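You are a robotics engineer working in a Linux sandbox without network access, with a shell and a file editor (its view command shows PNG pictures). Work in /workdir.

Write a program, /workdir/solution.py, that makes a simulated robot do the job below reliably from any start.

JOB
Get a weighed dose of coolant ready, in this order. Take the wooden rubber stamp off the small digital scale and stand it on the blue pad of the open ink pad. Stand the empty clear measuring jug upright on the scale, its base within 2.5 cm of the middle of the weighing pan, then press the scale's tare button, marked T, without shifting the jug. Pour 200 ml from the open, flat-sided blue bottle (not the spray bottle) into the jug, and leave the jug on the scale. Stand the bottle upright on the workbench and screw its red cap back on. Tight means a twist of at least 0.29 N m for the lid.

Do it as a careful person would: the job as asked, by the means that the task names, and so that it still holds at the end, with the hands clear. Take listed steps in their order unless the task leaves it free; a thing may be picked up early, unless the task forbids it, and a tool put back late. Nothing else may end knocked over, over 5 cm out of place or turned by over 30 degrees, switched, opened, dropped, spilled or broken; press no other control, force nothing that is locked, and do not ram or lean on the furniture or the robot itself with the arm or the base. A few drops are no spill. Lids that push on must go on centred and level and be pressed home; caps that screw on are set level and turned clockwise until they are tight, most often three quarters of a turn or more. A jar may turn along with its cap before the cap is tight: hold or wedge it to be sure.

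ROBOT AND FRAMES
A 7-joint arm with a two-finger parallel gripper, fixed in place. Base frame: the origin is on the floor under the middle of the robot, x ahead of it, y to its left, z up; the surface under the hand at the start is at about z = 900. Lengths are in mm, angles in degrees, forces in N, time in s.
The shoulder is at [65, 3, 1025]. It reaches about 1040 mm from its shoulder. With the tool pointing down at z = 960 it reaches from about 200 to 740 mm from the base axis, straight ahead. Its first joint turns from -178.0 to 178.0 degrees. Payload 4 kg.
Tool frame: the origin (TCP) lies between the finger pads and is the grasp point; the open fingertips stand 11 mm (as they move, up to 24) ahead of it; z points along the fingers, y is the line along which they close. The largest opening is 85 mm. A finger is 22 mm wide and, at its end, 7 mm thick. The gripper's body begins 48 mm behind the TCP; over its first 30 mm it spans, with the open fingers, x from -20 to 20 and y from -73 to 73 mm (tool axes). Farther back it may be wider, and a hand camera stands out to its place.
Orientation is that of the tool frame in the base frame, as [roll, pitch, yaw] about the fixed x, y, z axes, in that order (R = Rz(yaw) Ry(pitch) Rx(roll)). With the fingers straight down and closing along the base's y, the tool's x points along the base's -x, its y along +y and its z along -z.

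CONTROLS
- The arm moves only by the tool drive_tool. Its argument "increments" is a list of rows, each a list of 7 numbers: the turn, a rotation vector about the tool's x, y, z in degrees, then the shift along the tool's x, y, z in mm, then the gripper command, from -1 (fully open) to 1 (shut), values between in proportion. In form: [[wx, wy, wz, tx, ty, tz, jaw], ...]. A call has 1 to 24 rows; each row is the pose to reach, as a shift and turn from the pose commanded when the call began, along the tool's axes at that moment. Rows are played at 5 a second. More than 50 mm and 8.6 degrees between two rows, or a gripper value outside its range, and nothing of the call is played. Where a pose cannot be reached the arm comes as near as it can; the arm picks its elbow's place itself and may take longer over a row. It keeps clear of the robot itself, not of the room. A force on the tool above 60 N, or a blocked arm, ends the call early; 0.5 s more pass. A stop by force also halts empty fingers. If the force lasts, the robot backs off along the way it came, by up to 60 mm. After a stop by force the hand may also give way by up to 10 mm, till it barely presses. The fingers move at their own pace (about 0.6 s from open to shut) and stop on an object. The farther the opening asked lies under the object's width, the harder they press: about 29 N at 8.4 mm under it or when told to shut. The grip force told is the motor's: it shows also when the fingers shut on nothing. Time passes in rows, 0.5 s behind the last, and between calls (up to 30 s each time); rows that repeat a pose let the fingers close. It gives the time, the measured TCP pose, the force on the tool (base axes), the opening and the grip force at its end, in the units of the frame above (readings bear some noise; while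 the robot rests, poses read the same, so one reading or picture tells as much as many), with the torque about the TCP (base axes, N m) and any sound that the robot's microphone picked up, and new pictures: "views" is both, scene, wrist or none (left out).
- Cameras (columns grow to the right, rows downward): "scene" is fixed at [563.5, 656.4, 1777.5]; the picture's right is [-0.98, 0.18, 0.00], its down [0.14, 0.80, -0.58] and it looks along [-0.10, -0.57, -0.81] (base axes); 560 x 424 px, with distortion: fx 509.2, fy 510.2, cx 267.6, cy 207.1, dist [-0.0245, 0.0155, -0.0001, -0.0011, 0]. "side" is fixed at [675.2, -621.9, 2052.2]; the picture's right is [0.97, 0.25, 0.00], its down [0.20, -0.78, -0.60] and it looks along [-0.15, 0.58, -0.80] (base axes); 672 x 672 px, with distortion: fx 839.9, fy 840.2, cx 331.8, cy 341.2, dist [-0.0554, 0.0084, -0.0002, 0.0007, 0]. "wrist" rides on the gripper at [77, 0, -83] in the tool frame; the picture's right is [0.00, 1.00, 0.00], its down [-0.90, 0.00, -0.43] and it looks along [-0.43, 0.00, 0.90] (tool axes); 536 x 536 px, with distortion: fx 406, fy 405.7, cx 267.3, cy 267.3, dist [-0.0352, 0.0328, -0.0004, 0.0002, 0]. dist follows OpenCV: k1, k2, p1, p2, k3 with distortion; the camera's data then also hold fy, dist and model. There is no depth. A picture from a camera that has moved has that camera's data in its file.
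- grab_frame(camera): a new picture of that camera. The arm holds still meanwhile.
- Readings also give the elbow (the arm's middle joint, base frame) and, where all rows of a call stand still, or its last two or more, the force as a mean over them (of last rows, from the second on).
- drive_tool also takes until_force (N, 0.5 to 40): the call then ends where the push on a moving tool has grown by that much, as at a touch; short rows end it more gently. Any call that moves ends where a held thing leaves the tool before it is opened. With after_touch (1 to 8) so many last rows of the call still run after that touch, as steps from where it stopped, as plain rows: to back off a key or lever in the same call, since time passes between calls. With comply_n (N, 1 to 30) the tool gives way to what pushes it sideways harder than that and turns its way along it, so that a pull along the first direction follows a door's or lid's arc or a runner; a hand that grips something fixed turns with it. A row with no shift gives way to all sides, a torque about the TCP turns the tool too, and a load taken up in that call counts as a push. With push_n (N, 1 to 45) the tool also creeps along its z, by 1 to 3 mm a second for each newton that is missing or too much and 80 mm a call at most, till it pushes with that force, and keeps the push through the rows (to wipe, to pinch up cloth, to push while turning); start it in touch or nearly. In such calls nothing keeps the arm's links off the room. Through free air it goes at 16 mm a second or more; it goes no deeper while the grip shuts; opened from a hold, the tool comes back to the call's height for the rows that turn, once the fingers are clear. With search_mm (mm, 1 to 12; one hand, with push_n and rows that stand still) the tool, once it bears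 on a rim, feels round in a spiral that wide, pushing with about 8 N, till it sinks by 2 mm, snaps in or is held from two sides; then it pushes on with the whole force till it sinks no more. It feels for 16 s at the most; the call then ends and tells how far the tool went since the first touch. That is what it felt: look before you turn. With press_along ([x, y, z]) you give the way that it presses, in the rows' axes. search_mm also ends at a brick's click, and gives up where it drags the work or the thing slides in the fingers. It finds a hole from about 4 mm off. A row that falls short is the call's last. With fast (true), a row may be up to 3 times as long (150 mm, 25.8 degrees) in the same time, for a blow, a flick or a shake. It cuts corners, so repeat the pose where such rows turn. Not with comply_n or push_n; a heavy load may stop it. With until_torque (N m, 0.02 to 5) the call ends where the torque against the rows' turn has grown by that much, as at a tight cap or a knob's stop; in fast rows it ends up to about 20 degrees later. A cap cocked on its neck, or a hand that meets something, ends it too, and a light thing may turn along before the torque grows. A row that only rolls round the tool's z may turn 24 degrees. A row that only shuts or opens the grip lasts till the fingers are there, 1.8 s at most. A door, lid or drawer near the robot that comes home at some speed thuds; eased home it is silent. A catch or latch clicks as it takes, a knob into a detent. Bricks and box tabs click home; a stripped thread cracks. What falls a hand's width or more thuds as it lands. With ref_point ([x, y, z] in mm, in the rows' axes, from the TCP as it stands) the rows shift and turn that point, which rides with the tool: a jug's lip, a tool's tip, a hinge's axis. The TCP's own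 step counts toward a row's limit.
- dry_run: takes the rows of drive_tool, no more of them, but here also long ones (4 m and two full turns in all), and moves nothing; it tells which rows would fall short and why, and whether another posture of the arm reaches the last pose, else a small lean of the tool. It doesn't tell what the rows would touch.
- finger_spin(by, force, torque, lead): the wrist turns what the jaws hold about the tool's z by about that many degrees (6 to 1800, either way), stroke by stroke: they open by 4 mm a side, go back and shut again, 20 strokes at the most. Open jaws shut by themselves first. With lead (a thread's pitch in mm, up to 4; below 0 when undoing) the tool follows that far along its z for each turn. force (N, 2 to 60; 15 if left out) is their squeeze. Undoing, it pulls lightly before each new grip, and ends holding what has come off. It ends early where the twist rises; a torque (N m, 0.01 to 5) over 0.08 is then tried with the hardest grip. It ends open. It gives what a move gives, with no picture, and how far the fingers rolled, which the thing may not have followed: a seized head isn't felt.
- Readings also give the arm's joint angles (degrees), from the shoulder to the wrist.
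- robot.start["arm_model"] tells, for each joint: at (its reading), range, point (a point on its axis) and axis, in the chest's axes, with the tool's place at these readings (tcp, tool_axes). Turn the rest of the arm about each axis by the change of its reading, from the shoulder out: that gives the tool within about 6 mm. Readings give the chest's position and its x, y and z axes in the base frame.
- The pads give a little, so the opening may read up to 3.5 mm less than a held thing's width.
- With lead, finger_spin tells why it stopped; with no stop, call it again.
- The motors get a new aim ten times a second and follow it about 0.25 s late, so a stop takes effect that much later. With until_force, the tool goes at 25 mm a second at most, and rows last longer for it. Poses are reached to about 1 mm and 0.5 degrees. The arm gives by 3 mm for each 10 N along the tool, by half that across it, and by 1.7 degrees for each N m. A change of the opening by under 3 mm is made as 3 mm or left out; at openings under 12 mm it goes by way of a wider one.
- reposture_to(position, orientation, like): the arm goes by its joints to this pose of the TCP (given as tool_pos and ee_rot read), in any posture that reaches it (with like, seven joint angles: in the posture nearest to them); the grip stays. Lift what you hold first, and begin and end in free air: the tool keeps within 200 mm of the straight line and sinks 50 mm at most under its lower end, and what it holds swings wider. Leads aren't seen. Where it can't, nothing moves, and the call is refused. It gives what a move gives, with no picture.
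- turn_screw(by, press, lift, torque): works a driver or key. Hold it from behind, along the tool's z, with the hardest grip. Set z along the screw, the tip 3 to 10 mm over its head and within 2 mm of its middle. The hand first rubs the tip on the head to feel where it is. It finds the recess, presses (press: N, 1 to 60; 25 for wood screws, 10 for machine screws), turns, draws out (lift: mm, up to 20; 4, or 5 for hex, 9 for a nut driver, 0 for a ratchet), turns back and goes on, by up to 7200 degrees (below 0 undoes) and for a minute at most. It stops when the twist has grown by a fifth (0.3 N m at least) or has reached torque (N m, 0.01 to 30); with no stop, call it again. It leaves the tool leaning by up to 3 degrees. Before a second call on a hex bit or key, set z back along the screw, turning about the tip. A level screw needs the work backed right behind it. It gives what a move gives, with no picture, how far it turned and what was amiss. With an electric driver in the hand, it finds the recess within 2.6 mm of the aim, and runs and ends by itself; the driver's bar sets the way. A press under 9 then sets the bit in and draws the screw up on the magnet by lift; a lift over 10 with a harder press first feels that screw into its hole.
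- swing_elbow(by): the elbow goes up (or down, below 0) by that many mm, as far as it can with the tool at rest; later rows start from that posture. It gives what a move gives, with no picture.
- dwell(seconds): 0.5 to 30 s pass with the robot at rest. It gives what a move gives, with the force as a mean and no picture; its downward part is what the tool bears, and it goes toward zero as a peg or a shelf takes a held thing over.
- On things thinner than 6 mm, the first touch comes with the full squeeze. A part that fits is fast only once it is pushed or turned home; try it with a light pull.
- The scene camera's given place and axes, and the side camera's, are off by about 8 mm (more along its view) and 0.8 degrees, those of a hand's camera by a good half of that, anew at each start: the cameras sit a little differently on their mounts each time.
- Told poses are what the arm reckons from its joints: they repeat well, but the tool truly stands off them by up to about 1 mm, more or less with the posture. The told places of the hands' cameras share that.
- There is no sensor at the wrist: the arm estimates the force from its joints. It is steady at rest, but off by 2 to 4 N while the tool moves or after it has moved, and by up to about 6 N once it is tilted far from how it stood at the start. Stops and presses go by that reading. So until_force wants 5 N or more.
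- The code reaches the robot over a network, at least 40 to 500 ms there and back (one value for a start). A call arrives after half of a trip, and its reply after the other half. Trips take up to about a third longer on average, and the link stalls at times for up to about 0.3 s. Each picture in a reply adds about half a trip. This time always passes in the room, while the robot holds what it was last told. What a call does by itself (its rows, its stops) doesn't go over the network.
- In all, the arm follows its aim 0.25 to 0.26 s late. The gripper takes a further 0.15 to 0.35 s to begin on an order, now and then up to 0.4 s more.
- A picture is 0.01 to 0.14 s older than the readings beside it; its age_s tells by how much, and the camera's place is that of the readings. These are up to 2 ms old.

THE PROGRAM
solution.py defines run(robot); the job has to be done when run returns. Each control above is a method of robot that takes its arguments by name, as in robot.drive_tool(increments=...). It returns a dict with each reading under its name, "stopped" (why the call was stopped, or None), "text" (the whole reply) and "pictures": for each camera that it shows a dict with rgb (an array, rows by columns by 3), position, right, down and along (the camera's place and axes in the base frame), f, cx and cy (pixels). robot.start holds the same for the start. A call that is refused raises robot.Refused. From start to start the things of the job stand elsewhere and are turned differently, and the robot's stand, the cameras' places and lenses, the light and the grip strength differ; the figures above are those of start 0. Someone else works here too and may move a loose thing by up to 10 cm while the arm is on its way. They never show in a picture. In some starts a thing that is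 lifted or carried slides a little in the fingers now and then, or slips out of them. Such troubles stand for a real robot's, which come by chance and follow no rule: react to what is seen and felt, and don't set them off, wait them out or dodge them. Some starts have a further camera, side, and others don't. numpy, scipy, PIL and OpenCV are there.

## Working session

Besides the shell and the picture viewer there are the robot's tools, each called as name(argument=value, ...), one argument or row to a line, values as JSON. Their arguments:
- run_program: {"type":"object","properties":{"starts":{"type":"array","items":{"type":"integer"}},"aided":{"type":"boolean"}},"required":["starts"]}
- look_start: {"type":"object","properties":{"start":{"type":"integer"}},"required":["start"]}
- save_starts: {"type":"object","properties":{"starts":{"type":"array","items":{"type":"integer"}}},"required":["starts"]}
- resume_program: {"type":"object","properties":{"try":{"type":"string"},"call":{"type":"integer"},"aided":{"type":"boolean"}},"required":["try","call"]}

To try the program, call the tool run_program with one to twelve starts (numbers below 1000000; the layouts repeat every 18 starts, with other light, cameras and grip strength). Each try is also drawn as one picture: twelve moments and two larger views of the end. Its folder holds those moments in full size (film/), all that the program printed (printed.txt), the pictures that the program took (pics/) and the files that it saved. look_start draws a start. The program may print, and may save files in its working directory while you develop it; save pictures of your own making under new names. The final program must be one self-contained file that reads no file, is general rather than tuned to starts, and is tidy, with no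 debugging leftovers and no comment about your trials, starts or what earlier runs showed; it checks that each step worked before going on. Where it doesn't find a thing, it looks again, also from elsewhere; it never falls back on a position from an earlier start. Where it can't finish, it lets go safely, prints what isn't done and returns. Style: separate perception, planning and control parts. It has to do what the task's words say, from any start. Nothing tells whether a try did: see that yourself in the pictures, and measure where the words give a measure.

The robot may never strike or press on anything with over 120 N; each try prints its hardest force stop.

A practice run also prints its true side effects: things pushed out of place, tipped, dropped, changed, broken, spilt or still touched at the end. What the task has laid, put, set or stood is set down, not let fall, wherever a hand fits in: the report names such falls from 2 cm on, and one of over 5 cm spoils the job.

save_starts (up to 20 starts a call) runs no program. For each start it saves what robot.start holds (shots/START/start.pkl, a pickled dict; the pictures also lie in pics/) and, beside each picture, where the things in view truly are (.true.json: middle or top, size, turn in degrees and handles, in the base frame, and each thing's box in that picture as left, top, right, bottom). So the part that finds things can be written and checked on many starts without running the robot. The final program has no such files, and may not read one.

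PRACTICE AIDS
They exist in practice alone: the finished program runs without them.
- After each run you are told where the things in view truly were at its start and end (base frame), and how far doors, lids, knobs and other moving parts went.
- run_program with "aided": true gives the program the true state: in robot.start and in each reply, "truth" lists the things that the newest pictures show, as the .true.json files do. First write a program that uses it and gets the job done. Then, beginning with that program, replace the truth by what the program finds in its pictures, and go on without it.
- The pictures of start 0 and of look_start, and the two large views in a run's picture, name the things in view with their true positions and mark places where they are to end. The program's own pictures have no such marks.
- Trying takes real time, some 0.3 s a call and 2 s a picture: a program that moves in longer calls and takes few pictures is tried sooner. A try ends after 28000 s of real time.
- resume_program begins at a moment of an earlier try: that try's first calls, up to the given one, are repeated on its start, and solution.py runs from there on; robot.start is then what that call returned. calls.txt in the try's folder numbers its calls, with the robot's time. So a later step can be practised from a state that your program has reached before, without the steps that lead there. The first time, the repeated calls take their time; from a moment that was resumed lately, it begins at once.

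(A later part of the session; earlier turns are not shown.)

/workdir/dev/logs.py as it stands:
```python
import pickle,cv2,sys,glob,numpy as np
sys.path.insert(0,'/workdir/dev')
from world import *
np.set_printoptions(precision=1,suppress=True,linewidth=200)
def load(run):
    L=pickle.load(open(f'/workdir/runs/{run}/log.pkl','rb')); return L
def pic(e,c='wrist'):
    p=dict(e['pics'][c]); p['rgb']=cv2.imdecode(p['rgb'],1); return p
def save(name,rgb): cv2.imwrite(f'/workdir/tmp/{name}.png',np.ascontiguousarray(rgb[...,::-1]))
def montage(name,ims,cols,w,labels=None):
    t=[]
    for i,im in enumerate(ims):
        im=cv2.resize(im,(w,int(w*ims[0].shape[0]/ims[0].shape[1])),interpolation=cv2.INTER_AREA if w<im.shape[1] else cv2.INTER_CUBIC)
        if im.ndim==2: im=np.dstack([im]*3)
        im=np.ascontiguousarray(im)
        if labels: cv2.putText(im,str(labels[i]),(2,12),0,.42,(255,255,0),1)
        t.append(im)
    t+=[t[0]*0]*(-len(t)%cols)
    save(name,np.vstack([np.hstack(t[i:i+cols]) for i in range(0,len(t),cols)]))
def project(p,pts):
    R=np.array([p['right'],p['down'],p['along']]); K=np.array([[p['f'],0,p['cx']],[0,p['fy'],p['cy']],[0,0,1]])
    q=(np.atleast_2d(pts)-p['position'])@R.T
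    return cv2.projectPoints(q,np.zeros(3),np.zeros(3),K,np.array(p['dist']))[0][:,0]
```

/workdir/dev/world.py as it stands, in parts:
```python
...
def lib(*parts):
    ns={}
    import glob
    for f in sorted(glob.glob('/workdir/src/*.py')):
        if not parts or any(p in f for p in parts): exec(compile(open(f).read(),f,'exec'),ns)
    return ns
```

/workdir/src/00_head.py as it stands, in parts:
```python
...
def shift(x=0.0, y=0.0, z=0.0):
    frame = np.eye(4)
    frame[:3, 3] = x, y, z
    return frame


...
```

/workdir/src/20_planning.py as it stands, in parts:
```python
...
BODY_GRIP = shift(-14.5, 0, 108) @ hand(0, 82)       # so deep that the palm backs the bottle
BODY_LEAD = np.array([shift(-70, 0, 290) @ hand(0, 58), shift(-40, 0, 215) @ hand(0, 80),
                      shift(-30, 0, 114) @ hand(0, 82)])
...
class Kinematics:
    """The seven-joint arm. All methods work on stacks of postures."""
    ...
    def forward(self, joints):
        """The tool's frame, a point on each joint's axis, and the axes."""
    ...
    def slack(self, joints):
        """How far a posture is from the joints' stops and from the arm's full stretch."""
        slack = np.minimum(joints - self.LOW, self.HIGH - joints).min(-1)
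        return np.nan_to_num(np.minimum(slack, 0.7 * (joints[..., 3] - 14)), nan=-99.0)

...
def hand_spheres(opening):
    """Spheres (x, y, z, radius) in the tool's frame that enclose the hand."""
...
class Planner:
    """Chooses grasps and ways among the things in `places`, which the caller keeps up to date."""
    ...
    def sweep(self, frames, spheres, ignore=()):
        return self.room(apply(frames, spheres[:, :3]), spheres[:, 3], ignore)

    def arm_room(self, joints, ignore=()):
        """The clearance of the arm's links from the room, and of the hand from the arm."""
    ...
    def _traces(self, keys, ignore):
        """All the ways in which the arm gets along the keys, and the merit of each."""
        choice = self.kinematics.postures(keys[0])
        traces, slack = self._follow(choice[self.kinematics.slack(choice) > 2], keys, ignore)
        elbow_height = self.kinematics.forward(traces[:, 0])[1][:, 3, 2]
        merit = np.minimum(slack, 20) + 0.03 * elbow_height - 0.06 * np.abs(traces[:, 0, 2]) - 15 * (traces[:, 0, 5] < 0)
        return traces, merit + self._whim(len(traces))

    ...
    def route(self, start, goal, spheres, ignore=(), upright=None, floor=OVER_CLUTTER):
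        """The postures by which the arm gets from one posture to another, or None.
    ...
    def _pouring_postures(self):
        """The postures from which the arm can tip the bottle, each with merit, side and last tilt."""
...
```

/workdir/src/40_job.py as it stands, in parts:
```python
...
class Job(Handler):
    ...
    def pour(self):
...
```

View /workdir/tmp/m.png

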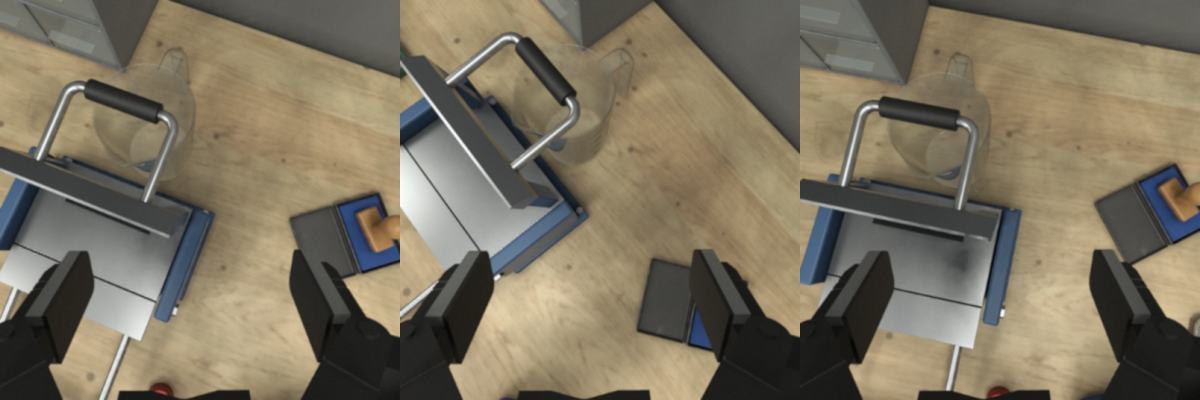

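```bash
cd /workdir; grep -n "" runs/020_start46/trace.txt | cut -d: -f2- | cut -c1-190 | sed -n 1,125p | grep -v "picture\|hold_still" | sed 's/Mz[^ ]* //' | sed -n 12,100p
```

```text
14 survey/visit/travel/follow/repose/move/drive 38.7 drive_ p[86.3, 465.2, 1285.6] F[1.6, -0.1, 1.0] gap 85.2/0.1 q[62, 12, -26, 54, -3, 95, 22] 
16 survey/visit/travel/follow/repose 41.2 repost p[404.7, 404.1, 1261.1] F[1.3, -0.5, 1.1] gap 85.2/0.0 q[47, 6, -3, 70, 0, 68, 0]  miss 3
18 survey/visit/travel/follow/repose 46.2 repost p[314.4, 294.2, 1205.1] F[1.9, 0.9, 0.9] gap 85.2/0.0 q[62, 6, -4, 75, 22, 95, -77]  miss 4
20 survey/visit/travel/follow/repose 55.1 repost p[384.1, 215.4, 1205.5] F[0.0, -0.7, 0.8] gap 85.2/0.0 q[17, 5, 0, 76, -22, 94, 77]  miss 0
## survey {'scale': 1.1, 'pad': 1.3, 'stamp': 0.6, 'bottle': 1.6, 'cap': 0.8, 'jug': 0.8, 'folder': [-133.0, 493.0], 'spray': [403.0, -156.0]} mount [-0.4 -3.3  5.7]
23 move_stamp/transfer/take/come_up/travel/follow/repose 74.2 repost p[389.7, 234.8, 1082.3] F[-1.0, -0.8, 1.2] gap 65.2/0.0 q[15, 10, -2, 94, -24, 76, 93]  miss 2
## confirm {'stamp': 1.2} 
25 move_stamp/transfer/take/come_up/advance/move/drive 75.8 drive_ p[381.1, 259.9, 1022.9] F[0.2, 0.2, 0.8] gap 65.2/0.1 q[18, 13, -4, 102, -26, 65, 94] 
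## confirm {'stamp': 1.2} 
27 move_stamp/transfer/take/feel/drive 78.8 drive_ p[376.6, 277.2, 981.6] F[1.0, -0.5, 2.2] gap 65.2/0.1 q[20, 16, -5, 105, -26, 58, 95] 
29 move_stamp/transfer/take/move/drive 81.9 drive_ p[377.5, 276.9, 1018.6] F[0.2, 0.5, -0.5] gap 30.8/26.4 q[19, 14, -5, 102, -26, 63, 92] 
30 move_stamp/transfer/advance/move/drive 85.6 drive_ p[491.1, 613.4, 1047.0] F[0.5, -1.0, 0.7] gap 30.8/27.1 q[58, 48, 12, 39, -10, 70, 5] 
## confirm {'pad': 2.8} 
32 move_stamp/transfer/set_down/move/drive 87.2 drive_ p[492.2, 614.5, 1014.1] F[0.0, -1.7, 0.2] gap 30.8/26.8 q[59, 48, 12, 45, -10, 64, 5] 
33 move_stamp/transfer/set_down/feel/drive 91.6 drive_ p[492.8, 615.0, 977.8] F[0.0, 0.1, 2.2] gap 30.8/26.7 q[60, 48, 13, 50, -12, 59, 6] ["stopped in row 19: the force on the tool c
35 move_stamp/transfer/withdraw/move/drive 94.5 drive_ p[474.1, 587.6, 1050.9] F[0.2, -0.1, -0.3] gap 65.2/0.1 q[60, 41, 13, 50, -10, 65, 5] 
## confirm {'stamp': 0.2} 
38 move_jug/transfer/take/come_up/travel/follow/repose 98.8 repost p[319.5, 688.8, 1125.2] F[1.3, -0.4, 0.2] gap 42.4/0.1 q[71, 36, 0, 53, 4, 57, -13]  miss 0
## confirm {'jug': 2.1} 
40 move_jug/transfer/take/come_up/advance/move/drive 100.3 drive_ p[338.0, 724.1, 1071.3] F[0.2, -0.9, 0.4] gap 42.4/0.0 q[69, 42, -1, 50, 3, 53, -11] 
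## confirm {'jug': 1.8} 
42 move_jug/transfer/take/feel/drive 104.1 drive_ p[347.9, 748.9, 1034.3] F[0.2, -1.3, 1.2] gap 42.4/0.0 q[70, 48, 0, 46, 3, 51, -12] 
44 move_jug/transfer/take/move/drive 107.6 drive_ p[347.6, 749.1, 1045.7] F[-0.5, -1.1, -1.9] gap 7.2/26.5 q[70, 48, 0, 44, 3, 54, -13] 
45 move_jug/transfer/advance/move/drive 109.6 drive_ p[391.7, 726.7, 1042.9] F[-0.4, 0.0, 0.2] gap 7.2/26.8 q[65, 47, -2, 47, 2, 51, -8] 
46 move_jug/transfer/advance/move/drive 111.6 drive_ p[391.8, 726.5, 1090.4] F[0.0, 2.0, -1.8] gap 7.2/26.9 q[65, 47, -2, 37, 2, 60, -8] 
47 move_jug/transfer/advance/move/drive 116.2 drive_ p[428.3, 247.0, 1097.8] F[-0.8, 0.2, -1.2] gap 6.4/26.9 q[10, 1, -6, 106, -34, 53, 59] 
## confirm {'scale': 1.7} 
49 move_jug/transfer/set_down/move/drive 117.7 drive_ p[424.4, 245.8, 1088.8] F[0.2, -0.7, -1.3] gap 6.4/26.5 q[10, 1, -6, 109, -34, 51, 59] 
50 move_jug/transfer/set_down/feel/drive 121.4 drive_ p[425.0, 244.8, 1056.4] F[-0.1, 0.3, 1.8] gap 6.4/26.8 q[10, 3, -6, 113, -37, 46, 64] ["stopped in row 15: the force on the tool 
52 move_jug/transfer/withdraw/move/drive 124.7 drive_ p[405.5, 203.5, 1122.3] F[-0.7, -1.3, -0.2] gap 42.0/0.1 q[6, -4, -2, 107, -34, 61, 62] 
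## confirm {'jug': 1.2} 
55 tare/come_up/travel/follow/repose 128.8 repost p[399.1, 190.2, 1153.7] F[1.2, 0.6, 1.7] gap 0.0/18.4 q[7, -3, -6, 96, -22, 72, 41]  miss 4
56 tare/come_up/travel/follow/repose 131.0 repost p[373.5, 171.5, 1148.4] F[1.5, -0.5, 1.7] gap 0.0/18.4 q[8, -3, -9, 93, -13, 79, 13]  miss 9
57 tare/come_up/travel/follow/repose 133.0 repost p[334.2, 144.2, 1110.8] F[1.3, 1.2, 0.1] gap 0.0/18.7 q[18, -4, -3, 99, -6, 81, -8]  miss 4
## confirm {'jug': 0.6, 'scale': 1.0} 
59 tare/come_up/advance/move/drive 134.8 drive_ p[340.2, 153.9, 1014.2] F[0.5, 0.7, 0.6] gap 0.0/18.4 q[19, 1, -5, 112, -6, 62, -8] 
## confirm {'jug': 1.0, 'scale': 1.2} 
61 tare/feel/drive 138.0 drive_ p[342.3, 160.9, 959.8] F[0.0, 0.0, 0.6] gap 0.0/17.9 q[20, 6, -5, 119, -6, 52, -8] 
62 tare/feel/drive 140.6 drive_ p[343.5, 162.9, 943.5] F[-0.3, -0.3, 3.5] gap 0.0/18.3 q[20, 7, -6, 120, -6, 48, -8] ['heard: click', "stopped in row 10: the force on the tool changed
63 tare/go_back/move/drive 142.0 drive_ p[338.7, 153.4, 1013.8] F[0.0, 0.5, -0.2] gap 0.0/18.0 q[19, 0, -5, 113, -6, 62, -8] 
64 tare/go_back/move/drive 143.5 drive_ p[335.0, 143.8, 1110.5] F[2.1, 0.6, -0.6] gap 0.0/18.5 q[18, -4, -4, 99, -6, 80, -8] 
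## confirm {'jug': 0.6} 
68 pour/restand_bottle/transfer/take/come_up/travel/follow/repose 150.0 repost p[313.3, 318.0, 1177.1] F[0.2, -0.8, 1.0] gap 65.2/0.0 q[45, 7, -6, 76, -1, 89, -11]  miss 4
69 pour/restand_bottle/transfer/take/come_up/travel/follow/repose 152.3 repost p[167.3, 476.0, 1230.1] F[0.9, -1.6, 0.2] gap 65.2/0.0 q[77, 18, -3, 52, 4, 99, -12]  miss 3
## confirm {'bottle': 2.2} 
71 pour/restand_bottle/transfer/take/come_up/advance/move/drive 153.9 drive_ p[171.2, 486.7, 1168.3] F[0.7, -1.3, 1.2] gap 65.2/0.1 q[76, 17, -4, 65, 3, 86, -11] 
## confirm {'bottle': 0.8} 
73 pour/restand_bottle/transfer/take/feel/drive 157.0 drive_ p[176.3, 495.6, 1121.7] F[0.6, -1.6, 1.8] gap 65.2/0.0 q[76, 18, -4, 72, 4, 78, -12] 
75 pour/restand_bottle/transfer/take/move/drive 160.9 drive_ p[176.4, 495.9, 1127.9] F[0.3, -2.1, -6.8] gap 32.8/27.2 q[76, 19, -4, 70, 4, 80, -12] 
76 pour/restand_bottle/transfer/advance/move/drive 162.3 drive_ p[191.7, 447.8, 1135.2] F[0.7, 0.0, -10.1] gap 32.8/27.1 q[72, 12, -4, 78, 3, 78, -9] 
77 pour/restand_bottle/transfer/advance/move/drive 163.6 drive_ p[191.9, 448.8, 1177.0] F[0.2, 1.4, -8.0] gap 32.8/26.7 q[72, 13, -4, 69, 3, 86, -8] 
78 pour/restand_bottle/transfer/advance/move/drive 167.6 drive_ p[227.1, 470.9, 1179.2] F[0.9, 1.9, -6.8] gap 32.8/26.5 q[59, 22, -9, 56, -6, 95, 52] 
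79 pour/restand_bottle/transfer/advance/move/drive 168.8 drive_ p[228.0, 470.8, 1157.4] F[-1.0, 0.5, -7.2] gap 32.8/26.7 q[59, 21, -9, 61, -6, 91, 53] 
80 pour/restand_bottle/transfer/set_down/move/drive 169.7 drive_ p[227.9, 471.0, 1157.7] F[0.2, 0.3, -6.9] gap 32.8/27.0 q[59, 21, -9, 62, -6, 90, 52] 
81 pour/restand_bottle/transfer/set_down/feel/drive 173.7 drive_ p[227.5, 471.5, 1124.8] F[-0.3, 0.6, -7.3] gap 32.8/26.9 q[58, 21, -10, 68, -6, 85, 53] ["stopped in row 17: the force
83 pour/restand_bottle/transfer/withdraw/move/drive 176.8 drive_ p[235.9, 456.1, 1203.1] F[-0.3, 0.3, 0.3] gap 65.6/0.0 q[57, 21, -10, 52, -6, 99, 53] 
## confirm {'bottle': 0.8} 
87 pour/restand_bottle/transfer/take/come_up/travel/follow/repose 188.4 repost p[226.0, 448.6, 1230.9] F[-1.1, 1.3, 0.5] gap 65.2/0.1 q[50, 19, -29, 53, 6, 98, 16]  miss 0
## confirm {'bottle': 0.8} 
89 pour/restand_bottle/transfer/take/come_up/advance/move/drive 190.0 drive_ p[224.6, 462.3, 1166.3] F[-2.0, -0.9, 0.7] gap 65.2/0.1 q[49, 19, -29, 65, 6, 87, 15] 
## confirm {'bottle': 1.3} 
91 pour/restand_bottle/transfer/take/feel/drive 192.9 drive_ p[225.1, 472.0, 1122.8] F[0.6, -1.4, 1.0] gap 65.2/0.1 q[49, 20, -29, 72, 7, 79, 14] 
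93 pour/restand_bottle/transfer/take/move/drive 196.1 drive_ p[225.1, 472.6, 1176.6] F[0.3, -0.1, -9.6] gap 32.8/26.6 q[50, 21, -29, 61, 7, 89, 15] 
94 pour/restand_bottle/transfer/advance/move/drive 197.6 drive_ p[275.2, 446.5, 1178.3] F[0.0, 0.3, -8.6] gap 32.8/27.4 q[47, 19, -25, 62, 7, 88, 6] 
95 pour/restand_bottle/transfer/advance/move/drive 198.8 drive_ p[275.6, 446.9, 1157.9] F[0.8, -0.6, -7.2] gap 32.8/26.6 q[46, 18, -25, 67, 6, 84, 6] 
96 pour/restand_bottle/transfer/set_down/move/drive 199.6 drive_ p[275.4, 446.8, 1157.9] F[0.8, -0.5, -7.1] gap 32.8/27.0 q[46, 18, -25, 67, 6, 85, 6] 
97 pour/restand_bottle/transfer/set_down/feel/drive 203.7 drive_ p[274.1, 447.6, 1124.6] F[0.0, -0.1, -5.8] gap 32.8/26.5 q[46, 18, -25, 73, 7, 78, 5] ["stopped in row 17: the force o
99 pour/restand_bottle/transfer/withdraw/move/drive 207.5 drive_ p[270.4, 431.4, 1201.8] F[1.2, -0.6, 1.0] gap 65.6/0.1 q[46, 17, -25, 61, 6, 92, 6] 
## confirm {'bottle': 0.6} 
102 pour/take/come_up/travel/follow/repose 212.1 repost p[245.1, 418.7, 1192.6] F[0.6, 0.2, 1.0] gap 85.2/0.1 q[62, 17, -20, 62, 20, 97, -28]  miss 3
103 pour/take/come_up/travel/follow/repose 215.4 repost p[222.0, 419.3, 1182.8] F[-0.8, -0.6, 0.7] gap 85.2/0.1 q[76, 20, -23, 68, 41, 102, -76]  miss 2
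104 pour/take/come_up/travel/follow/repose 218.0 repost p[204.3, 450.0, 1189.9] F[0.6, -3.1, 0.7] gap 85.2/0.1 q[87, 24, -27, 78, 64, 104, -112]  miss 2
```

```bash
cd /workdir; grep -n "tighten\|recover" runs/020_start26/trace.txt | cut -d: -f2- | cut -c1-330 | sed -n 1,22p | grep -v picture; for s in 24 34 46; do grep "^## [0-9]" runs/020_start$s/trace.txt | sed 's/.* \([0-9.]*:68\.\)/\1/'; done; grep -il "crack" runs/020*/trace.txt
```

```text
208 tighten_cap/travel/follow/repose 356.4 repost p[508.2, 128.3, 1205.2] F[-0.8, -0.1, -0.4] Mz-0.08 gap 85.3/0.0 q[20, 21, 8, 51, -3, 106, -25]  miss 0
209 tighten_cap/travel/follow/repose 362.4 repost p[506.5, 125.8, 1205.1] F[-0.7, -0.5, 0.1] Mz0.12 gap 85.3/0.0 q[9, 22, -12, 51, 4, 106, 79]  miss 3
210 tighten_cap/travel/follow/repose 367.0 repost p[506.2, 123.8, 1180.9] F[-0.6, -0.3, 0.2] Mz0.05 gap 85.3/0.1 q[2, 24, -26, 53, 10, 105, 157]  miss 1
212 tighten_cap/grip/hold_still 369.0 drive_ p[506.2, 123.0, 1181.1] F[-0.6, -0.8, 1.2] Mz0.03 gap 21.2/0.0 q[2, 24, -26, 53, 10, 105, 157] 
213 tighten_cap/move/drive 370.2 drive_ p[511.7, 124.8, 1166.1] F[-0.6, 0.5, 0.0] Mz0.05 gap 21.6/0.1 q[2, 24, -26, 55, 11, 102, 157] 
214 tighten_cap/feel/drive 373.1 drive_ p[512.4, 125.4, 1150.1] F[0.1, -0.1, 1.8] Mz-0.02 gap 21.6/0.2 q[1, 24, -26, 59, 10, 99, 157] ["stopped in row 12: the force on the tool changed by as much as was asked; the commanded pose now lies on the row's line, as far along as the tool got"]
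215 tighten_cap/twist/hold_still 375.0 drive_ p[511.3, 125.3, 1148.5] F[0.5, -1.8, 36.6] Mz0.08 gap 27.5/6.8 q[0, 23, -26, 61, 10, 97, 157] 
216 tighten_cap/twist/roll 380.1 drive_ p[511.9, 126.6, 1116.2] F[-1.9, 1.6, 6.0] Mz0.07 gap 84.4/0.2 q[6, 22, -16, 67, 6, 92, 110] 
217 tighten_cap/twist/hold_still 381.3 drive_ p[510.9, 126.2, 1118.7] F[-1.8, -0.3, 6.1] Mz0.11 gap 84.0/1.5 q[6, 22, -16, 66, 6, 92, 110] 
219 tighten_cap/go_back/grip/hold_still 383.3 drive_ p[510.7, 126.2, 1126.0] F[-2.1, -2.2, 12.0] Mz0.08 gap 82.7/0.1 q[6, 22, -17, 66, 6, 92, 110] 
220 tighten_cap/go_back/rise_to/move/drive 384.5 drive_ p[513.3, 125.3, 1169.9] F[-0.9, 0.1, -2.0] Mz0.02 gap 85.3/0.0 q[7, 24, -16, 55, 7, 102, 110] 
221 tighten_cap/travel/follow/repose 387.6 repost p[506.8, 125.1, 1180.5] F[-0.9, 1.2, 0.1] Mz0.09 gap 85.3/0.0 q[2, 24, -27, 53, 11, 104, 157]  miss 2
223 tighten_cap/grip/hold_still 389.7 drive_ p[506.9, 125.0, 1180.5] F[-0.8, 1.3, 0.1] Mz0.08 gap 20.4/0.1 q[2, 24, -27, 53, 11, 104, 157] 
224 tighten_cap/move/drive 390.7 drive_ p[509.5, 129.1, 1167.2] F[-0.8, -0.4, 0.7] Mz0.07 gap 20.8/0.0 q[2, 24, -27, 56, 11, 102, 156] 
225 tighten_cap/feel/drive 393.9 drive_ p[509.7, 129.5, 1150.3] F[0.3, -0.7, 0.6] Mz-0.08 gap 20.8/0.2 q[1, 24, -27, 59, 11, 99, 156] ["stopped in row 13: the force on the tool changed by as much as was asked; the commanded pose now lies on the row's line, as far along as the tool got"]
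226 tighten_cap/twist/hold_still 395.3 drive_ p[508.9, 129.4, 1149.4] F[0.4, -1.5, 37.8] Mz-0.03 gap 22.9/4.7 q[0, 23, -27, 61, 11, 97, 156] 
227 tighten_cap/twist/roll 396.2 drive_ p[509.8, 129.9, 1150.2] F[-0.4, 0.5, 3.1] Mz-0.03 gap 19.9/0.0 q[0, 23, -27, 61, 10, 97, 155] ['stopped in row 2: the torque grew by the amount asked; the commanded pose is now the measured one']
228 tighten_cap/twist/hold_still 397.3 drive_ p[509.9, 129.9, 1150.4] F[0.0, 0.5, 1.2] Mz-0.05 gap 19.9/0.0 q[0, 23, -27, 61, 10, 97, 155] 
35.2:68.0(65)=0 36.0:69.5(66)=0 36.8:71.0(69)=0 37.7:72.5(69)=0 38.5:74.0(72)=2 39.4:74.7(72)=23 40.2:75.4(73)=30 41.1:76.1(73)=45 41.9:76.8(74)=55 42.7:77.5(74)=75 43.6:78.0(76)=87 44.4:78.7(76)=106 45.2:78.7(76)=115 46.0:79.4(77)=126 47.6:79.8(77)=148 48.4:79.8(77)=156 49.3:80.0(77)=161 50.1:80.3(78)=167 50.9:80.4(78)=174 51.8:80.4(78)=180 52.6:80.4(78)=186 53.4:80.4(78)=189 54.2:80.4(78)=191 55.1:80.4(78)=192 55.9:80.6(78)=193 56.7:80.8(73)=195 57.6:80.8(73)=190 58.4:81.1(73)=189 59.2:81.3(74)=189 60.0:81.6(74)=189 60.9:81.9(74)=189 61.7:82.1(74)=189 62.6:82.4(74)=189 63.4:82.7(74)=189 64.5:82.9(75)=189 65.3:83.2(75)=189 66.1:83.5(75)=189 66.9:83.7(76)=189 67.8:84.0(76)=189 68.7:84.3(76)=189 69.5:84.5(77)=189 70.4:84.8(77)=189 71.2:85.1(77)=189 72.0:85.3(77)=189 72.9:85.6(78)=189 73.7:85.9(78)=192 74.5:85.9(78)=194 75.4:85.9(78)=194 76.2:86.0(78)=194 77.0:86.2(79)=194 77.8:86.4(79)=198 78.7:86.4(79)=209 79.7:81.4(73)=213 80.7:76.4(68)=207 81.6:76.4(69)=207 82.4:76.4(69)=207
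41.7:68.0(68)=207
85.9:68.7(68)=211
```

```bash
cd /workdir; cat > tmp/t45.py <<'E'
import sys,glob
for f in sorted(glob.glob(f'/workdir/runs/{sys.argv[1]}*/trace.txt')):
    for l in open(f):
        if l.startswith('## ') and '=' in l and 'confirm' not in l and ':' in l.split()[1]:
            d=l.split()[1:]; d=[x for x in d if x.rstrip('*')[-2:]!='=0']
            print(f.split('/')[-2][4:],*[x.split(':')[1].split('(')[0]+'='+x.split('=')[1] for x in d])
E
python tmp/t45.py 020; python - <<'E'
import sys; sys.path.insert(0,'/workdir/dev')
from logs import *
L=load('020_start26')
for i in range(196,232):
    e=L[i]
    if e['name']=='grab_frame' or 'feel' in e['where']: print(i,e['where'][-30:],e['rep']['tool_pos'],e['places']['cap'][:3,3],e['places']['bottle'][:2,3],e['T']['lid']['centre'],e['T']['coolant bottle']['centre'],e['T']['coolant bottle']['yaw'])
E
```

```text
start22 72.5=11 73.2=31 73.9=47 74.6=62 75.3=75 76.0=93 76.5=107 77.1=122 77.4=139 77.4=151 77.4=158 77.6=164 77.8=170 78.0=177 78.0=182 78.0=186 78.0=190 78.0=192 78.0=193 78.2=194 78.4=195 78.6=200 73.6=202 68.6=197 68.6=197 68.6=197
start23 72.5=26 73.2=46 73.9=61 74.6=73 75.3=92 76.0=106 76.7=123 76.9=142 76.9=154 77.1=162 77.2=168 77.5=175 77.5=179 77.7=182 77.9=190 77.9=191 78.0=192 78.2=198 78.2=201 78.2=205 73.2=208 68.2=203 68.2=203 68.2=203
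start24 74.0=2 74.7=23 75.4=30 76.1=45 76.8=55 77.5=75 78.0=87 78.7=106 78.7=115 79.4=126 79.8=148 79.8=156 80.0=161 80.3=167 80.4=174 80.4=180 80.4=186 80.4=189 80.4=191 80.4=192 80.6=193 80.8=195 80.8=190 81.1=189 81.3=189 81.6=189 81.9=189 82.1=189 82.4=189 82.7=189 82.9=189 83.2=189 83.5=189 83.7=189 84.0=189 84.3=189 84.5=189 84.8=189 85.1=189 85.3=189 85.6=189 85.9=192 85.9=194 85.9=194 86.0=194 86.2=194 86.4=198 86.4=209 81.4=213 76.4=207 76.4=207 76.4=207
start25 72.5=18 73.2=34 73.9=56 74.6=75 75.3=89 76.0=103 76.5=118 76.9=135 76.9=146 77.0=154 77.3=160 77.5=169 77.5=177 77.5=180 77.7=184 77.7=189 77.7=192 77.7=195 77.7=196 77.9=197 78.1=198 78.3=199 78.5=204 73.5=208 68.5=203 68.5=203 68.5=203
start26 72.5=12 73.2=33 73.9=45 74.6=61 75.3=80 75.8=95 76.5=110 77.0=125 77.2=134 77.6=146 77.6=155 77.6=162 77.8=167 78.0=175 78.0=180 78.0=183 78.2=186 78.2=191 78.2=195 78.2=199 78.2=202 73.2=204 68.2=198 68.2=198 68.2=198
start27 72.5=7 73.2=25 73.9=39 74.6=54 75.3=70 76.0=83 76.7=103 77.4=117 78.1=133 78.4=150 78.4=162 78.4=169 78.6=175 78.8=182 78.8=188 78.8=193 78.8=197 78.8=199 78.9=200 79.1=201 79.3=202 79.5=203 74.5=207 69.5=201 69.5=201 69.5=201
start29 71.0=11 71.7=18 72.4=34 73.1=45 73.8=55 74.5=71 75.2=97 75.9=109 76.6=124 77.0=140 77.3=155 77.3=165 77.3=172 77.5=177 77.6=182 77.6=186 77.6=188 77.8=189 78.0=191 78.2=193 78.4=198 78.4=202 73.4=198 68.4=198 68.4=198 68.4=198
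start31 71.0=2 72.5=18 73.2=46 73.9=63 74.6=77 75.3=93 76.0=111 76.6=129 76.7=142 77.1=155 77.2=165 77.2=171 77.5=176 77.7=179 77.9=189 77.9=192 77.9=194 78.1=195 78.3=200 78.3=206 73.3=210 68.3=204 68.3=204 68.3=204
start33 72.5=7 73.2=27 73.9=41 74.6=56 75.3=66 76.0=87 76.2=97 76.9=112 77.4=126 77.5=137 77.8=146 78.1=156 78.1=165 78.1=172 78.1=177 78.1=181 78.1=185 78.1=187 78.2=188 78.4=188 78.7=190 78.7=193 78.7=195 78.7=196 78.9=197 79.1=199 79.1=203 74.1=201 69.1=200 69.1=200 69.1=200
start34 71.0=2 72.5=18 73.2=43 73.9=61 74.6=75 75.3=96 75.7=109 76.4=123 76.9=149 76.9=158 77.0=166 77.0=174 77.0=179 77.0=185 77.0=189 77.0=193 77.0=195 77.2=196 77.4=196 77.6=191 77.8=191 78.0=196 78.0=199 78.0=203 73.0=207 68.0=207 68.0=207 68.0=207
start46 72.5=15 73.2=40 73.9=57 74.6=70 75.3=87 76.0=104 76.6=122 76.7=133 77.3=147 77.3=159 77.3=166 77.5=171 77.6=177 77.6=182 77.6=187 77.6=190 77.6=193 77.6=195 77.8=196 78.0=197 78.2=198 78.4=201 78.4=197 78.5=196 78.7=200 78.7=206 73.7=211 68.7=211 68.7=211 68.7=211
197 put_cap_on/seat_cap/feel/drive [507.0, 131.1, 1152.4] [356.  106.1 900. ] [506.8 130.5] [505.0, 130.0, 1134.0] [508.0, 130.0, 1011.0] -90.0
199 put_cap_on/seat_cap/feel/drive [509.9, 130.6, 1137.1] [356.  106.1 900. ] [506.8 130.5] [508.0, 130.0, 1119.0] [508.0, 130.0, 1012.0] -90.0
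200 put_cap_on [509.9, 130.6, 1137.1] [ 506.8  130.5 1105. ] [506.8 130.5] [508.0, 130.0, 1119.0] [508.0, 130.0, 1012.0] -90.0
204 put_cap_on [510.9, 129.2, 1133.4] [ 506.8  130.5 1105. ] [506.8 130.5] [512.0, 126.0, 1116.0] [513.0, 124.0, 1012.0] -118.0
207 put_cap_on/confirm/look [509.8, 130.3, 1180.4] [ 506.8  130.5 1105. ] [506.8 130.5] [514.0, 123.0, 1116.0] [514.0, 123.0, 1011.0] -118.0
211 tighten_cap/confirm/look [506.2, 123.8, 1180.9] [ 511.2  123.5 1105. ] [506.8 130.5] [514.0, 123.0, 1116.0] [514.0, 123.0, 1011.0] -118.0
214 tighten_cap/feel/drive [512.4, 125.4, 1150.1] [ 511.8  124.9 1105. ] [506.8 130.5] [514.0, 123.0, 1116.0] [514.0, 123.0, 1011.0] -118.0
218 tighten_cap [510.9, 126.2, 1118.7] [ 511.8  124.9 1105. ] [506.8 130.5] [512.0, 128.0, 1116.0] [512.0, 128.0, 1012.0] -131.0
222 tighten_cap/confirm/look [506.8, 125.1, 1180.5] [ 511.8  124.9 1105. ] [506.8 130.5] [512.0, 128.0, 1116.0] [512.0, 128.0, 1011.0] -131.0
225 tighten_cap/feel/drive [509.7, 129.5, 1150.3] [ 509.8  129.3 1105. ] [506.8 130.5] [512.0, 128.0, 1116.0] [512.0, 128.0, 1011.0] -131.0
229 tighten_cap [509.9, 129.9, 1150.4] [ 509.8  129.3 1105. ] [506.8 130.5] [512.0, 129.0, 1116.0] [512.0, 129.0, 1011.0] -130.0
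```

```bash
cd /workdir; cat > tmp/t46.py <<'E'
import sys; sys.path.insert(0,'/workdir/dev')
from logs import *
import os
for d in sorted(glob.glob(f'/workdir/runs/{sys.argv[1]}*')):
    L=load(os.path.basename(d)); out=[]
    for i,e in enumerate(L):
        if e['where'].endswith('tighten_cap/twist/roll'):
            f,a,b=L[i-2],L[i-1],e; n=L[i+2]; R=Rotation.from_euler('xyz',f['rep']['ee_rot'],degrees=True).as_matrix() if (Rotation:=__import__('scipy.spatial.transform',fromlist=['x']).Rotation) else 0
            off=(np.array(f['rep']['tool_pos'])-f['T']['lid']['centre'])@R
            out.append(f"[o{off[0]:.0f},{off[1]:.0f} g{f['rep']['finger_gap']:.0f}>{a['rep']['finger_gap']:.0f}>{b['rep']['finger_gap']:.0f} F{a['rep']['wrist_force'][2]:.0f}>{b['rep']['wrist_force'][2]:.0f} M{a['rep']['moment'][2]:.2f}>{b['rep']['moment'][2]:.2f} q{a['rep']['joint angles'][6]-b['rep']['joint angles'][6]:.0f} L{(f['T']['lid']['yaw']-n['T']['lid']['yaw']+180)%360-180:.0f} B{(f['T']['coolant bottle']['yaw']-n['T']['coolant bottle']['yaw']+180)%360-180:.0f}]")
    print(d[-7:],*out[:4])
E
python tmp/t46.py 020; python tmp/t46.py 019 | cut -c1-200
```

```text
start20
start22 [o1,-1 g21>22>21 F34>-1 M0.07>-0.09 q6 L4 B0] [o-0,-0 g22>23>21 F37>2 M-0.08>-0.17 q7 L2 B2] [o0,-2 g21>22>21 F34>4 M0.01>-0.04 q6 L1 B1]
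start23 [o1,2 g21>23>22 F37>3 M0.10>0.10 q5 L5 B-1] [o1,2 g21>22>21 F38>3 M0.09>0.07 q1 L1 B0] [o1,1 g21>22>21 F37>1 M0.17>-0.04 q2 L1 B1]
start24 [o1,1 g21>22>21 F37>2 M0.02>-0.05 q2 L3 B-2] [o1,0 g21>22>21 F38>3 M-0.02>-0.09 q2 L0 B-1] [o1,-0 g21>22>21 F38>2 M-0.03>-0.19 q14 L1 B1]
start25 [o-1,1 g21>35>17 F32>3 M0.28>0.07 q13 L6 B0] [o-1,1 g21>24>20 F38>3 M0.38>0.13 q21 L14 B14] [o-0,0 g21>22>21 F36>0 M0.26>0.20 q6 L7 B4]
start26 [o2,2 g22>28>84 F37>6 M0.08>0.07 q47 L29 B13] [o2,2 g21>23>20 F38>3 M-0.03>-0.03 q1 L0 B-1] [o2,-0 g21>17>19 F38>4 M0.18>0.05 q2 L-2 B-1] [o2,1 g21>17>18 F38>2 M0.13>0.15 q6 L0 B-1]
start27 [o0,0 g21>22>20 F41>7 M-0.04>0.08 q5 L7 B0] [o0,0 g21>23>20 F43>6 M0.21>0.02 q2 L2 B0] [o0,1 g21>20>13 F41>5 M-0.08>-0.04 q2 L0 B0]
start29 [o2,-1 g22>22>24 F38>45 M0.17>0.47 q46 L26 B12] [o-1,0 g22>24>24 F37>45 M0.23>0.42 q47 L23 B20] [o-0,0 g22>23>20 F38>3 M0.06>-0.08 q2 L0 B0] [o-1,0 g21>23>21 F39>4 M0.12>0.06 q3 L2 B1]
start31 [o0,-0 g21>23>20 F37>3 M0.00>-0.14 q10 L11 B0] [o0,1 g21>22>20 F38>2 M0.05>-0.12 q5 L5 B4] [o1,1 g21>22>20 F39>3 M-0.09>0.03 q6 L7 B7]
start33 [o1,-1 g21>22>21 F41>3 M-0.05>0.04 q4 L5 B0] [o1,-1 g21>22>21 F43>4 M-0.02>-0.04 q2 L3 B0] [o-0,-1 g21>22>20 F43>4 M0.03>0.02 q1 L2 B-1]
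start34 [o1,-0 g22>17>18 F41>3 M0.15>0.10 q8 L7 B0] [o0,-0 g21>23>20 F40>3 M0.01>-0.01 q16 L7 B7] [o0,0 g21>14>11 F42>4 M-0.03>0.04 q3 L3 B2]
start46 [o2,-1 g21>22>21 F38>3 M0.27>0.15 q9 L10 B1] [o1,-0 g21>23>20 F38>4 M0.23>0.30 q3 L4 B4] [o1,0 g21>23>20 F38>4 M0.19>0.26 q2 L3 B2]
start11 [o2,0 g22>23>22 F38>3 M-0.12>-0.11 q2 L3 B0] [o2,0 g22>23>22 F38>2 M0.00>0.09 q2 L2 B0]
start12 [o2,2 g22>23>22 F41>4 M-0.10>-0.06 q5 L7 B0] [o2,1 g22>23>22 F40>3 M-0.06>-0.15 q1 L-1 B-1]
start13 [o-0,0 g22>21>12 F35>4 M0.10>0.06 q12 L12 B1] [o-0,1 g22>23>13 F34>4 M0.12>0.17 q9 L7 B6]
start14 [o1,0 g22>25>22 F39>4 M0.08>0.12 q9 L10 B0] [o1,1 g22>25>22 F39>5 M0.07>0.10 q2 L2 B0]
start15 [o0,-1 g22>24>21 F43>3 M0.05>-0.08 q9 L10 B0] [o1,-0 g22>24>21 F41>3 M-0.03>-0.04 q1 L0 B0] [o1,-1 g22>24>22 F42>4 M-0.18>0.06 q2 L3 B0]
start18 [o2,-2 g22>25>22 F39>4 M0.30>0.19 q11 L12 B0] [o1,-1 g22>25>22 F40>2 M0.19>0.14 q2 L3 B0]
start19 [o-1,0 g22>16>20 F43>7 M0.29>0.08 q2 L2 B0] [o-0,-1 g22>17>12 F47>3 M0.22>0.23 q5 L0 B0]
_start2 [o0,1 g22>24>22 F43>4 M0.04>0.05 q3 L6 B-1] [o0,1 g22>24>22 F42>2 M0.09>0.03 q3 L5 B2]
start21 [o-1,-1 g22>24>25 F37>45 M0.35>0.18 q46 L50 B0] [o-1,0 g22>24>26 F36>44 M0.13>0.19 q47 L50 B-1] [o0,2 g22>25>25 F34>44 M0.21>0.14 q47 L50 B1] [o-0,2 g22>24>25 F34>43 M0.37>0.12 q46 L50 B0]
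start28
_start8 [o-1,-0 g22>23>23 F38>44 M0.03>-0.09 q47 L49 B0] [o-1,0 g22>24>24 F38>47 M0.07>-0.07 q48 L51 B0] [o0,1 g22>23>22 F37>2 M-0.19>0.03 q11 L12 B0] [o1,1 g22>24>24 F36>43 M-0.01>-0.20 q47 L50 B0]
_start9 [o2,-0 g22>24>26 F41>44 M0.19>0.45 q46 L25 B20] [o1,-1 g22>24>22 F38>4 M-0.09>-0.04 q6 L7 B5] [o2,-1 g22>25>22 F39>6 M-0.04>0.02 q7 L7 B8]
```

```bash
cd /workdir; cat > tmp/t47.py <<'E'
import sys,time; sys.path.insert(0,'/workdir/dev')
from logs import *
ns=lib(); globals().update({k:v for k,v in ns.items() if k not in('load',)}); np.set_printoptions(precision=0)
L=load('020_start46'); e=L[85]; P=dict(e['places']); print(e['where'])
K=Kinematics([0,0,1025]); pl=Planner(K,P); q=np.array(e['rep']['joint angles'])
pickle.dump((P,q),open('tmp/p46.pkl','wb'))
for lw in (0,1,2,3):
    pl.leeway=lw; p=pl.pour()
    if p is None: print('none'); continue
    g=p.plan.posture; t=K.forward(g)[0]
    print(q,g,t[:3,3],'room',pl.sweep(t,hand_spheres(85)),pl.arm_room(g),'slack',K.slack(g),'route',pl.route(q,g,hand_spheres(85)))
E
python tmp/t47.py; cat dev/fake.py
```

```text
pour/take/come_up/grip/hold_still
[ 57.  21. -10.  52.  -6.  99.  53.] [-114.  -24.  117.   90.   74.  105. -114.] [ 158.  455. 1190.] room 80.55803031871434 22.01808393309213 slack 11.801063089633288 route None
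[ 57.  21. -10.  52.  -6.  99.  53.] [-114.  -24.  117.   90.   74.  105. -114.] [ 158.  455. 1190.] room 80.55803031871434 22.01808393309213 slack 11.801063089633288 route None
[ 57.  21. -10.  52.  -6.  99.  53.] [-114.  -24.  117.   90.   74.  105. -114.] [ 158.  455. 1190.] room 80.55803031871434 22.01808393309213 slack 11.801063089633288 route None
[ 57.  21. -10.  52.  -6.  99.  53.] [-114.  -24.  117.   90.   74.  105. -114.] [ 158.  455. 1190.] room 80.55803031871434 22.01808393309213 slack 11.801063089633288 route None
"""kinematic stand-in for the robot, to catch errors before a real try"""
import sys; sys.path.insert(0,'/workdir/dev')
from world import *; from truth import *
import os,time
ns=lib(); globals().update({k:v for k,v in ns.items() if k not in('start','truth')})
class Fake:
    class Refused(Exception): pass
    def __init__(s,n,P=None):
        st=start(n); s.K=Kinematics(st['chest position']); s.q=np.array(st['joint angles']); s.P=P or full(truth(n),ns); s.gap=85; s.held=None; s.t=0; s.start=s.rep(); s.start['pictures']={'wrist':0,'scene':0}; s.worst=(999,); s.g_=0; s.maxtilt=0; s.top={}; s.flips=0
    def tool(s): return s.K.forward(s.q)[0]
    def rep(s,stopped=None):
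        T=s.tool()
        if s.held: s.P[s.held]=T@s.g
        return {'tool_pos':T[:3,3],'ee_rot':Rotation.from_matrix(T[:3,:3]).as_euler('xyz',degrees=True),'joint angles':s.q,'finger_gap':s.gap,'finger_force':29,'wrist_force':[0,0,0],'moment':[0,0,0.4],'clock':s.t,'stopped':stopped,'text':stopped or '','chest position':[0,0,1024.8]}
    def check(s,trace,what):
        pl=Planner(s.K,s.P); T=s.K.forward(trace)[0]
        if what=='repose':
            s.flips+=trace[0,5]*trace[-1,5]<0
            if s.held: s.top[s.held]=max(s.top.get(s.held,0),round((T@s.g)[:,2,3].max()-900))
            sp=laden_spheres(s.held,inv(s.g),s.gap) if s.held else hand_spheres(s.gap)
            a,b=pl.sweep(T,sp,(s.held,)),pl.arm_room(trace,(s.held,)); s.worst=min(s.worst,(round(a.min()),'hand',int(a.argmin()),round(s.t)),(round(b.min()),'arm',int(b.argmin()),round(s.t)))
    def grab_frame(s,camera): return {'pictures':{camera:0}}
    def dwell(s,seconds): s.t+=seconds; return s.rep()
    def reposture_to(s,position,orientation,like):
        if os.environ.get('V'): print('   ',round(s.t),np.round(like),np.round(position))
        s.check(np.linspace(s.q,like,30),'repose'); s.t+=np.abs(s.q-like).max()/20+1; s.q=np.array(like); return s.rep()
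    def drive_tool(s,increments,**kw):
        R=np.array(increments); assert 1<=len(R)<=24
        T=s.tool(); path=np.array([T@nudge([*r[3:6],*r[:3]]) for r in R]); stop=None
        for a,b,r in zip([T,*path],path,R):
            d,an=apart(a,b); assert d<=50 and an<=(8.6 if np.abs(r[[0,1,3,4,5]]).max()>0 else 24),(d,an)
        if 'until_force' in kw and R[0,6]>.4 and kw['until_force']!=9: path=path[:-5]; stop='touch'
        if 'until_torque' in kw: stop='torque'; path=path[:20 if len(path)>20 else 6]
        tr,k=s.K.track(s.q[None],np.concatenate([path,path[-1:]])); s.q=np.clip(tr[0,-1],s.K.LOW,s.K.HIGH); dt=.2*len(R)+.7; s.t+=dt
        if s.K.slack(tr).min()<0: print('   slack',s.K.slack(tr).min().round(1),tr[0,s.K.slack(tr).argmin()].round(),round(s.t))
        want=(1-R[-1,6])*42.5
        if s.held=='bottle':
            s.rep(); s.maxtilt=max(s.maxtilt,tilt_of(s.P['bottle']))
            for _ in range(20): s.g_+=dt/20*12.3*max(tilt_of(s.P['bottle'])-69.5-s.g_/23,0)**.75
        if want==0 and s.gap>0 and not s.held:
            s.gap=0; T=s.tool()
            for n in('stamp','jug','bottle','cap'):
                if Planner(s.K,{n:s.P[n]}).room(apply(T,[[0,0,12.]]),0)<6: s.held=n; s.g=inv(T)@s.P[n]; s.gap=57 if n=='bottle' and T[2,3]<1050 else WIDTHS[n]
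        elif want>0:
            if s.held and s.held!='cap':
                f=s.P[s.held]; s.P[s.held]=at_height(f,min((900,914,918),key=lambda z:abs(z-2-f[2,3])))
            s.held=None; s.gap=want
        return s.rep(stop)
class V:
    def covers(s,f): return False
class B:
    def bare(s,p,r,known):
        x,y,_=(apply(inv(F.P['folder']),p)+[-138,490,0]).T; return (x-r>-147)&(y-r>-170)
class FakeEyes:
    bench=B()
    def hand_view(s,*a): return V()
    def jug_has_moved(s,*a): return False
    def find_all(s): return dict(F.P)
    def calibrate(s,v): return True
    def fit(s,name,v,guess):
        f=F.P[name]; return f@turn('z',180) if name in('stamp','bottle') and apart(f,guess)[1]>90 else f
    def find(s,name,*a): return F.P[name]
    def held_cap(s,*a): return F.P['cap']
class FakeDisplay:
    def read(*a): return round(F.g_)
ns['Eyes']=FakeEyes; ns['Display']=FakeDisplay
def go(n,P=None):
    global F
    F=Fake(n,P); t=time.time(); notes=[]
    rs=Job.restand_bottle; po=Planner.pour
    def a(self): notes.append('restand'); rs(self)
    def b(self):
        p=po(self)
        if p: notes.append((p.side,int(p.last_tilt)))
        return p
    Job.restand_bottle=a; Planner.pour=b
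    try: ns['run'](F)
    finally: Job.restand_bottle=rs; Planner.pour=po
    print('==',n,'time',round(F.t),'worst',F.worst,notes,F.top,F.flips,'cpu',round(time.time()-t),flush=True)
if __name__=='__main__':
    for n in [int(a) for a in sys.argv[1:]] or range(18): go(n)
```

```bash
cd /workdir; cat >> tmp/t47.py <<'E'
pl.leeway=0
p=pl.pour(); print('route',*p.route)
for x in pl._pouring_postures(): print('pour',x)
keys=p.bottle@np.array([*BODY_LEAD,BODY_GRIP,shift(z=110)@BODY_GRIP])
for t,m in zip(*pl._traces(keys,('bottle',))): print('take',t[0],t[-1],round(m))
E
python tmp/t47.py | tail -n +6 | cut -c1-150
```

```text
route [-105.  -32.  157.   81.   57.  109. -137.]
pour (array([  91.,   31.,    0.,   80.,   48.,  103., -132.]), np.float64(150.7115795360359), 1, np.float64(95.0))
pour (array([  77.,   33.,  -24.,   79.,   56.,  111., -138.]), np.float64(141.01282641075866), 1, np.float64(95.0))
pour (array([-105.,  -32.,  157.,   81.,   57.,  109., -137.]), np.float64(129.85272939433213), 1, np.float64(95.0))
pour (array([  5.,  32.,  24.,  80., -55., 111., 138.]), np.float64(140.57468476258578), -1, np.float64(95.0))
pour (array([ -9.,  31.,   0.,  79., -48., 104., 132.]), np.float64(150.03004209964263), -1, np.float64(95.0))
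pour (array([-23.,  33., -24.,  78., -39.,  96., 124.]), np.float64(154.9112572205093), -1, np.float64(95.0))
pour (array([-33.,  38., -44.,  78., -30.,  91., 116.]), np.float64(153.1053596586413), -1, np.float64(95.0))
pour (array([-40.,  45., -61.,  78., -19.,  86., 107.]), np.float64(151.21642493575746), -1, np.float64(95.0))
pour (array([-44.,  59., -87.,  77.,   2.,  83.,  87.]), np.float64(147.19960498227812), -1, np.float64(95.0))
pour (array([-43.,  66., -99.,  77.,  13.,  84.,  78.]), np.float64(145.0890709289296), -1, np.float64(95.0))
pour (array([ -43.,   66.,  -99.,   78., -167.,  -84., -103.]), np.float64(118.17407439089732), -1, np.float64(95.0))
pour (array([144., -37., 136.,  80., -30.,  92., 118.]), np.float64(141.65105806036377), -1, np.float64(95.0))
pour (array([132., -58.,  91.,  81.,   2.,  83.,  88.]), np.float64(147.02799039315818), -1, np.float64(95.0))
pour (array([133., -66.,  80.,  81.,  13.,  84.,  78.]), np.float64(146.21347130681792), -1, np.float64(95.0))
pour (array([ 133.,  -66.,   80.,   81., -168.,  -84., -102.]), np.float64(118.70186942730818), -1, np.float64(95.0))
take [-114.  -24.  117.   90.   74.  105. -114.] [-105.  -37.  132.  110.   94.  111. -140.] 38
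take [-114.  -24.  117.   91. -106. -105.   66.] [-105.  -37.  132.  110.  -86. -111.   40.] 23
```

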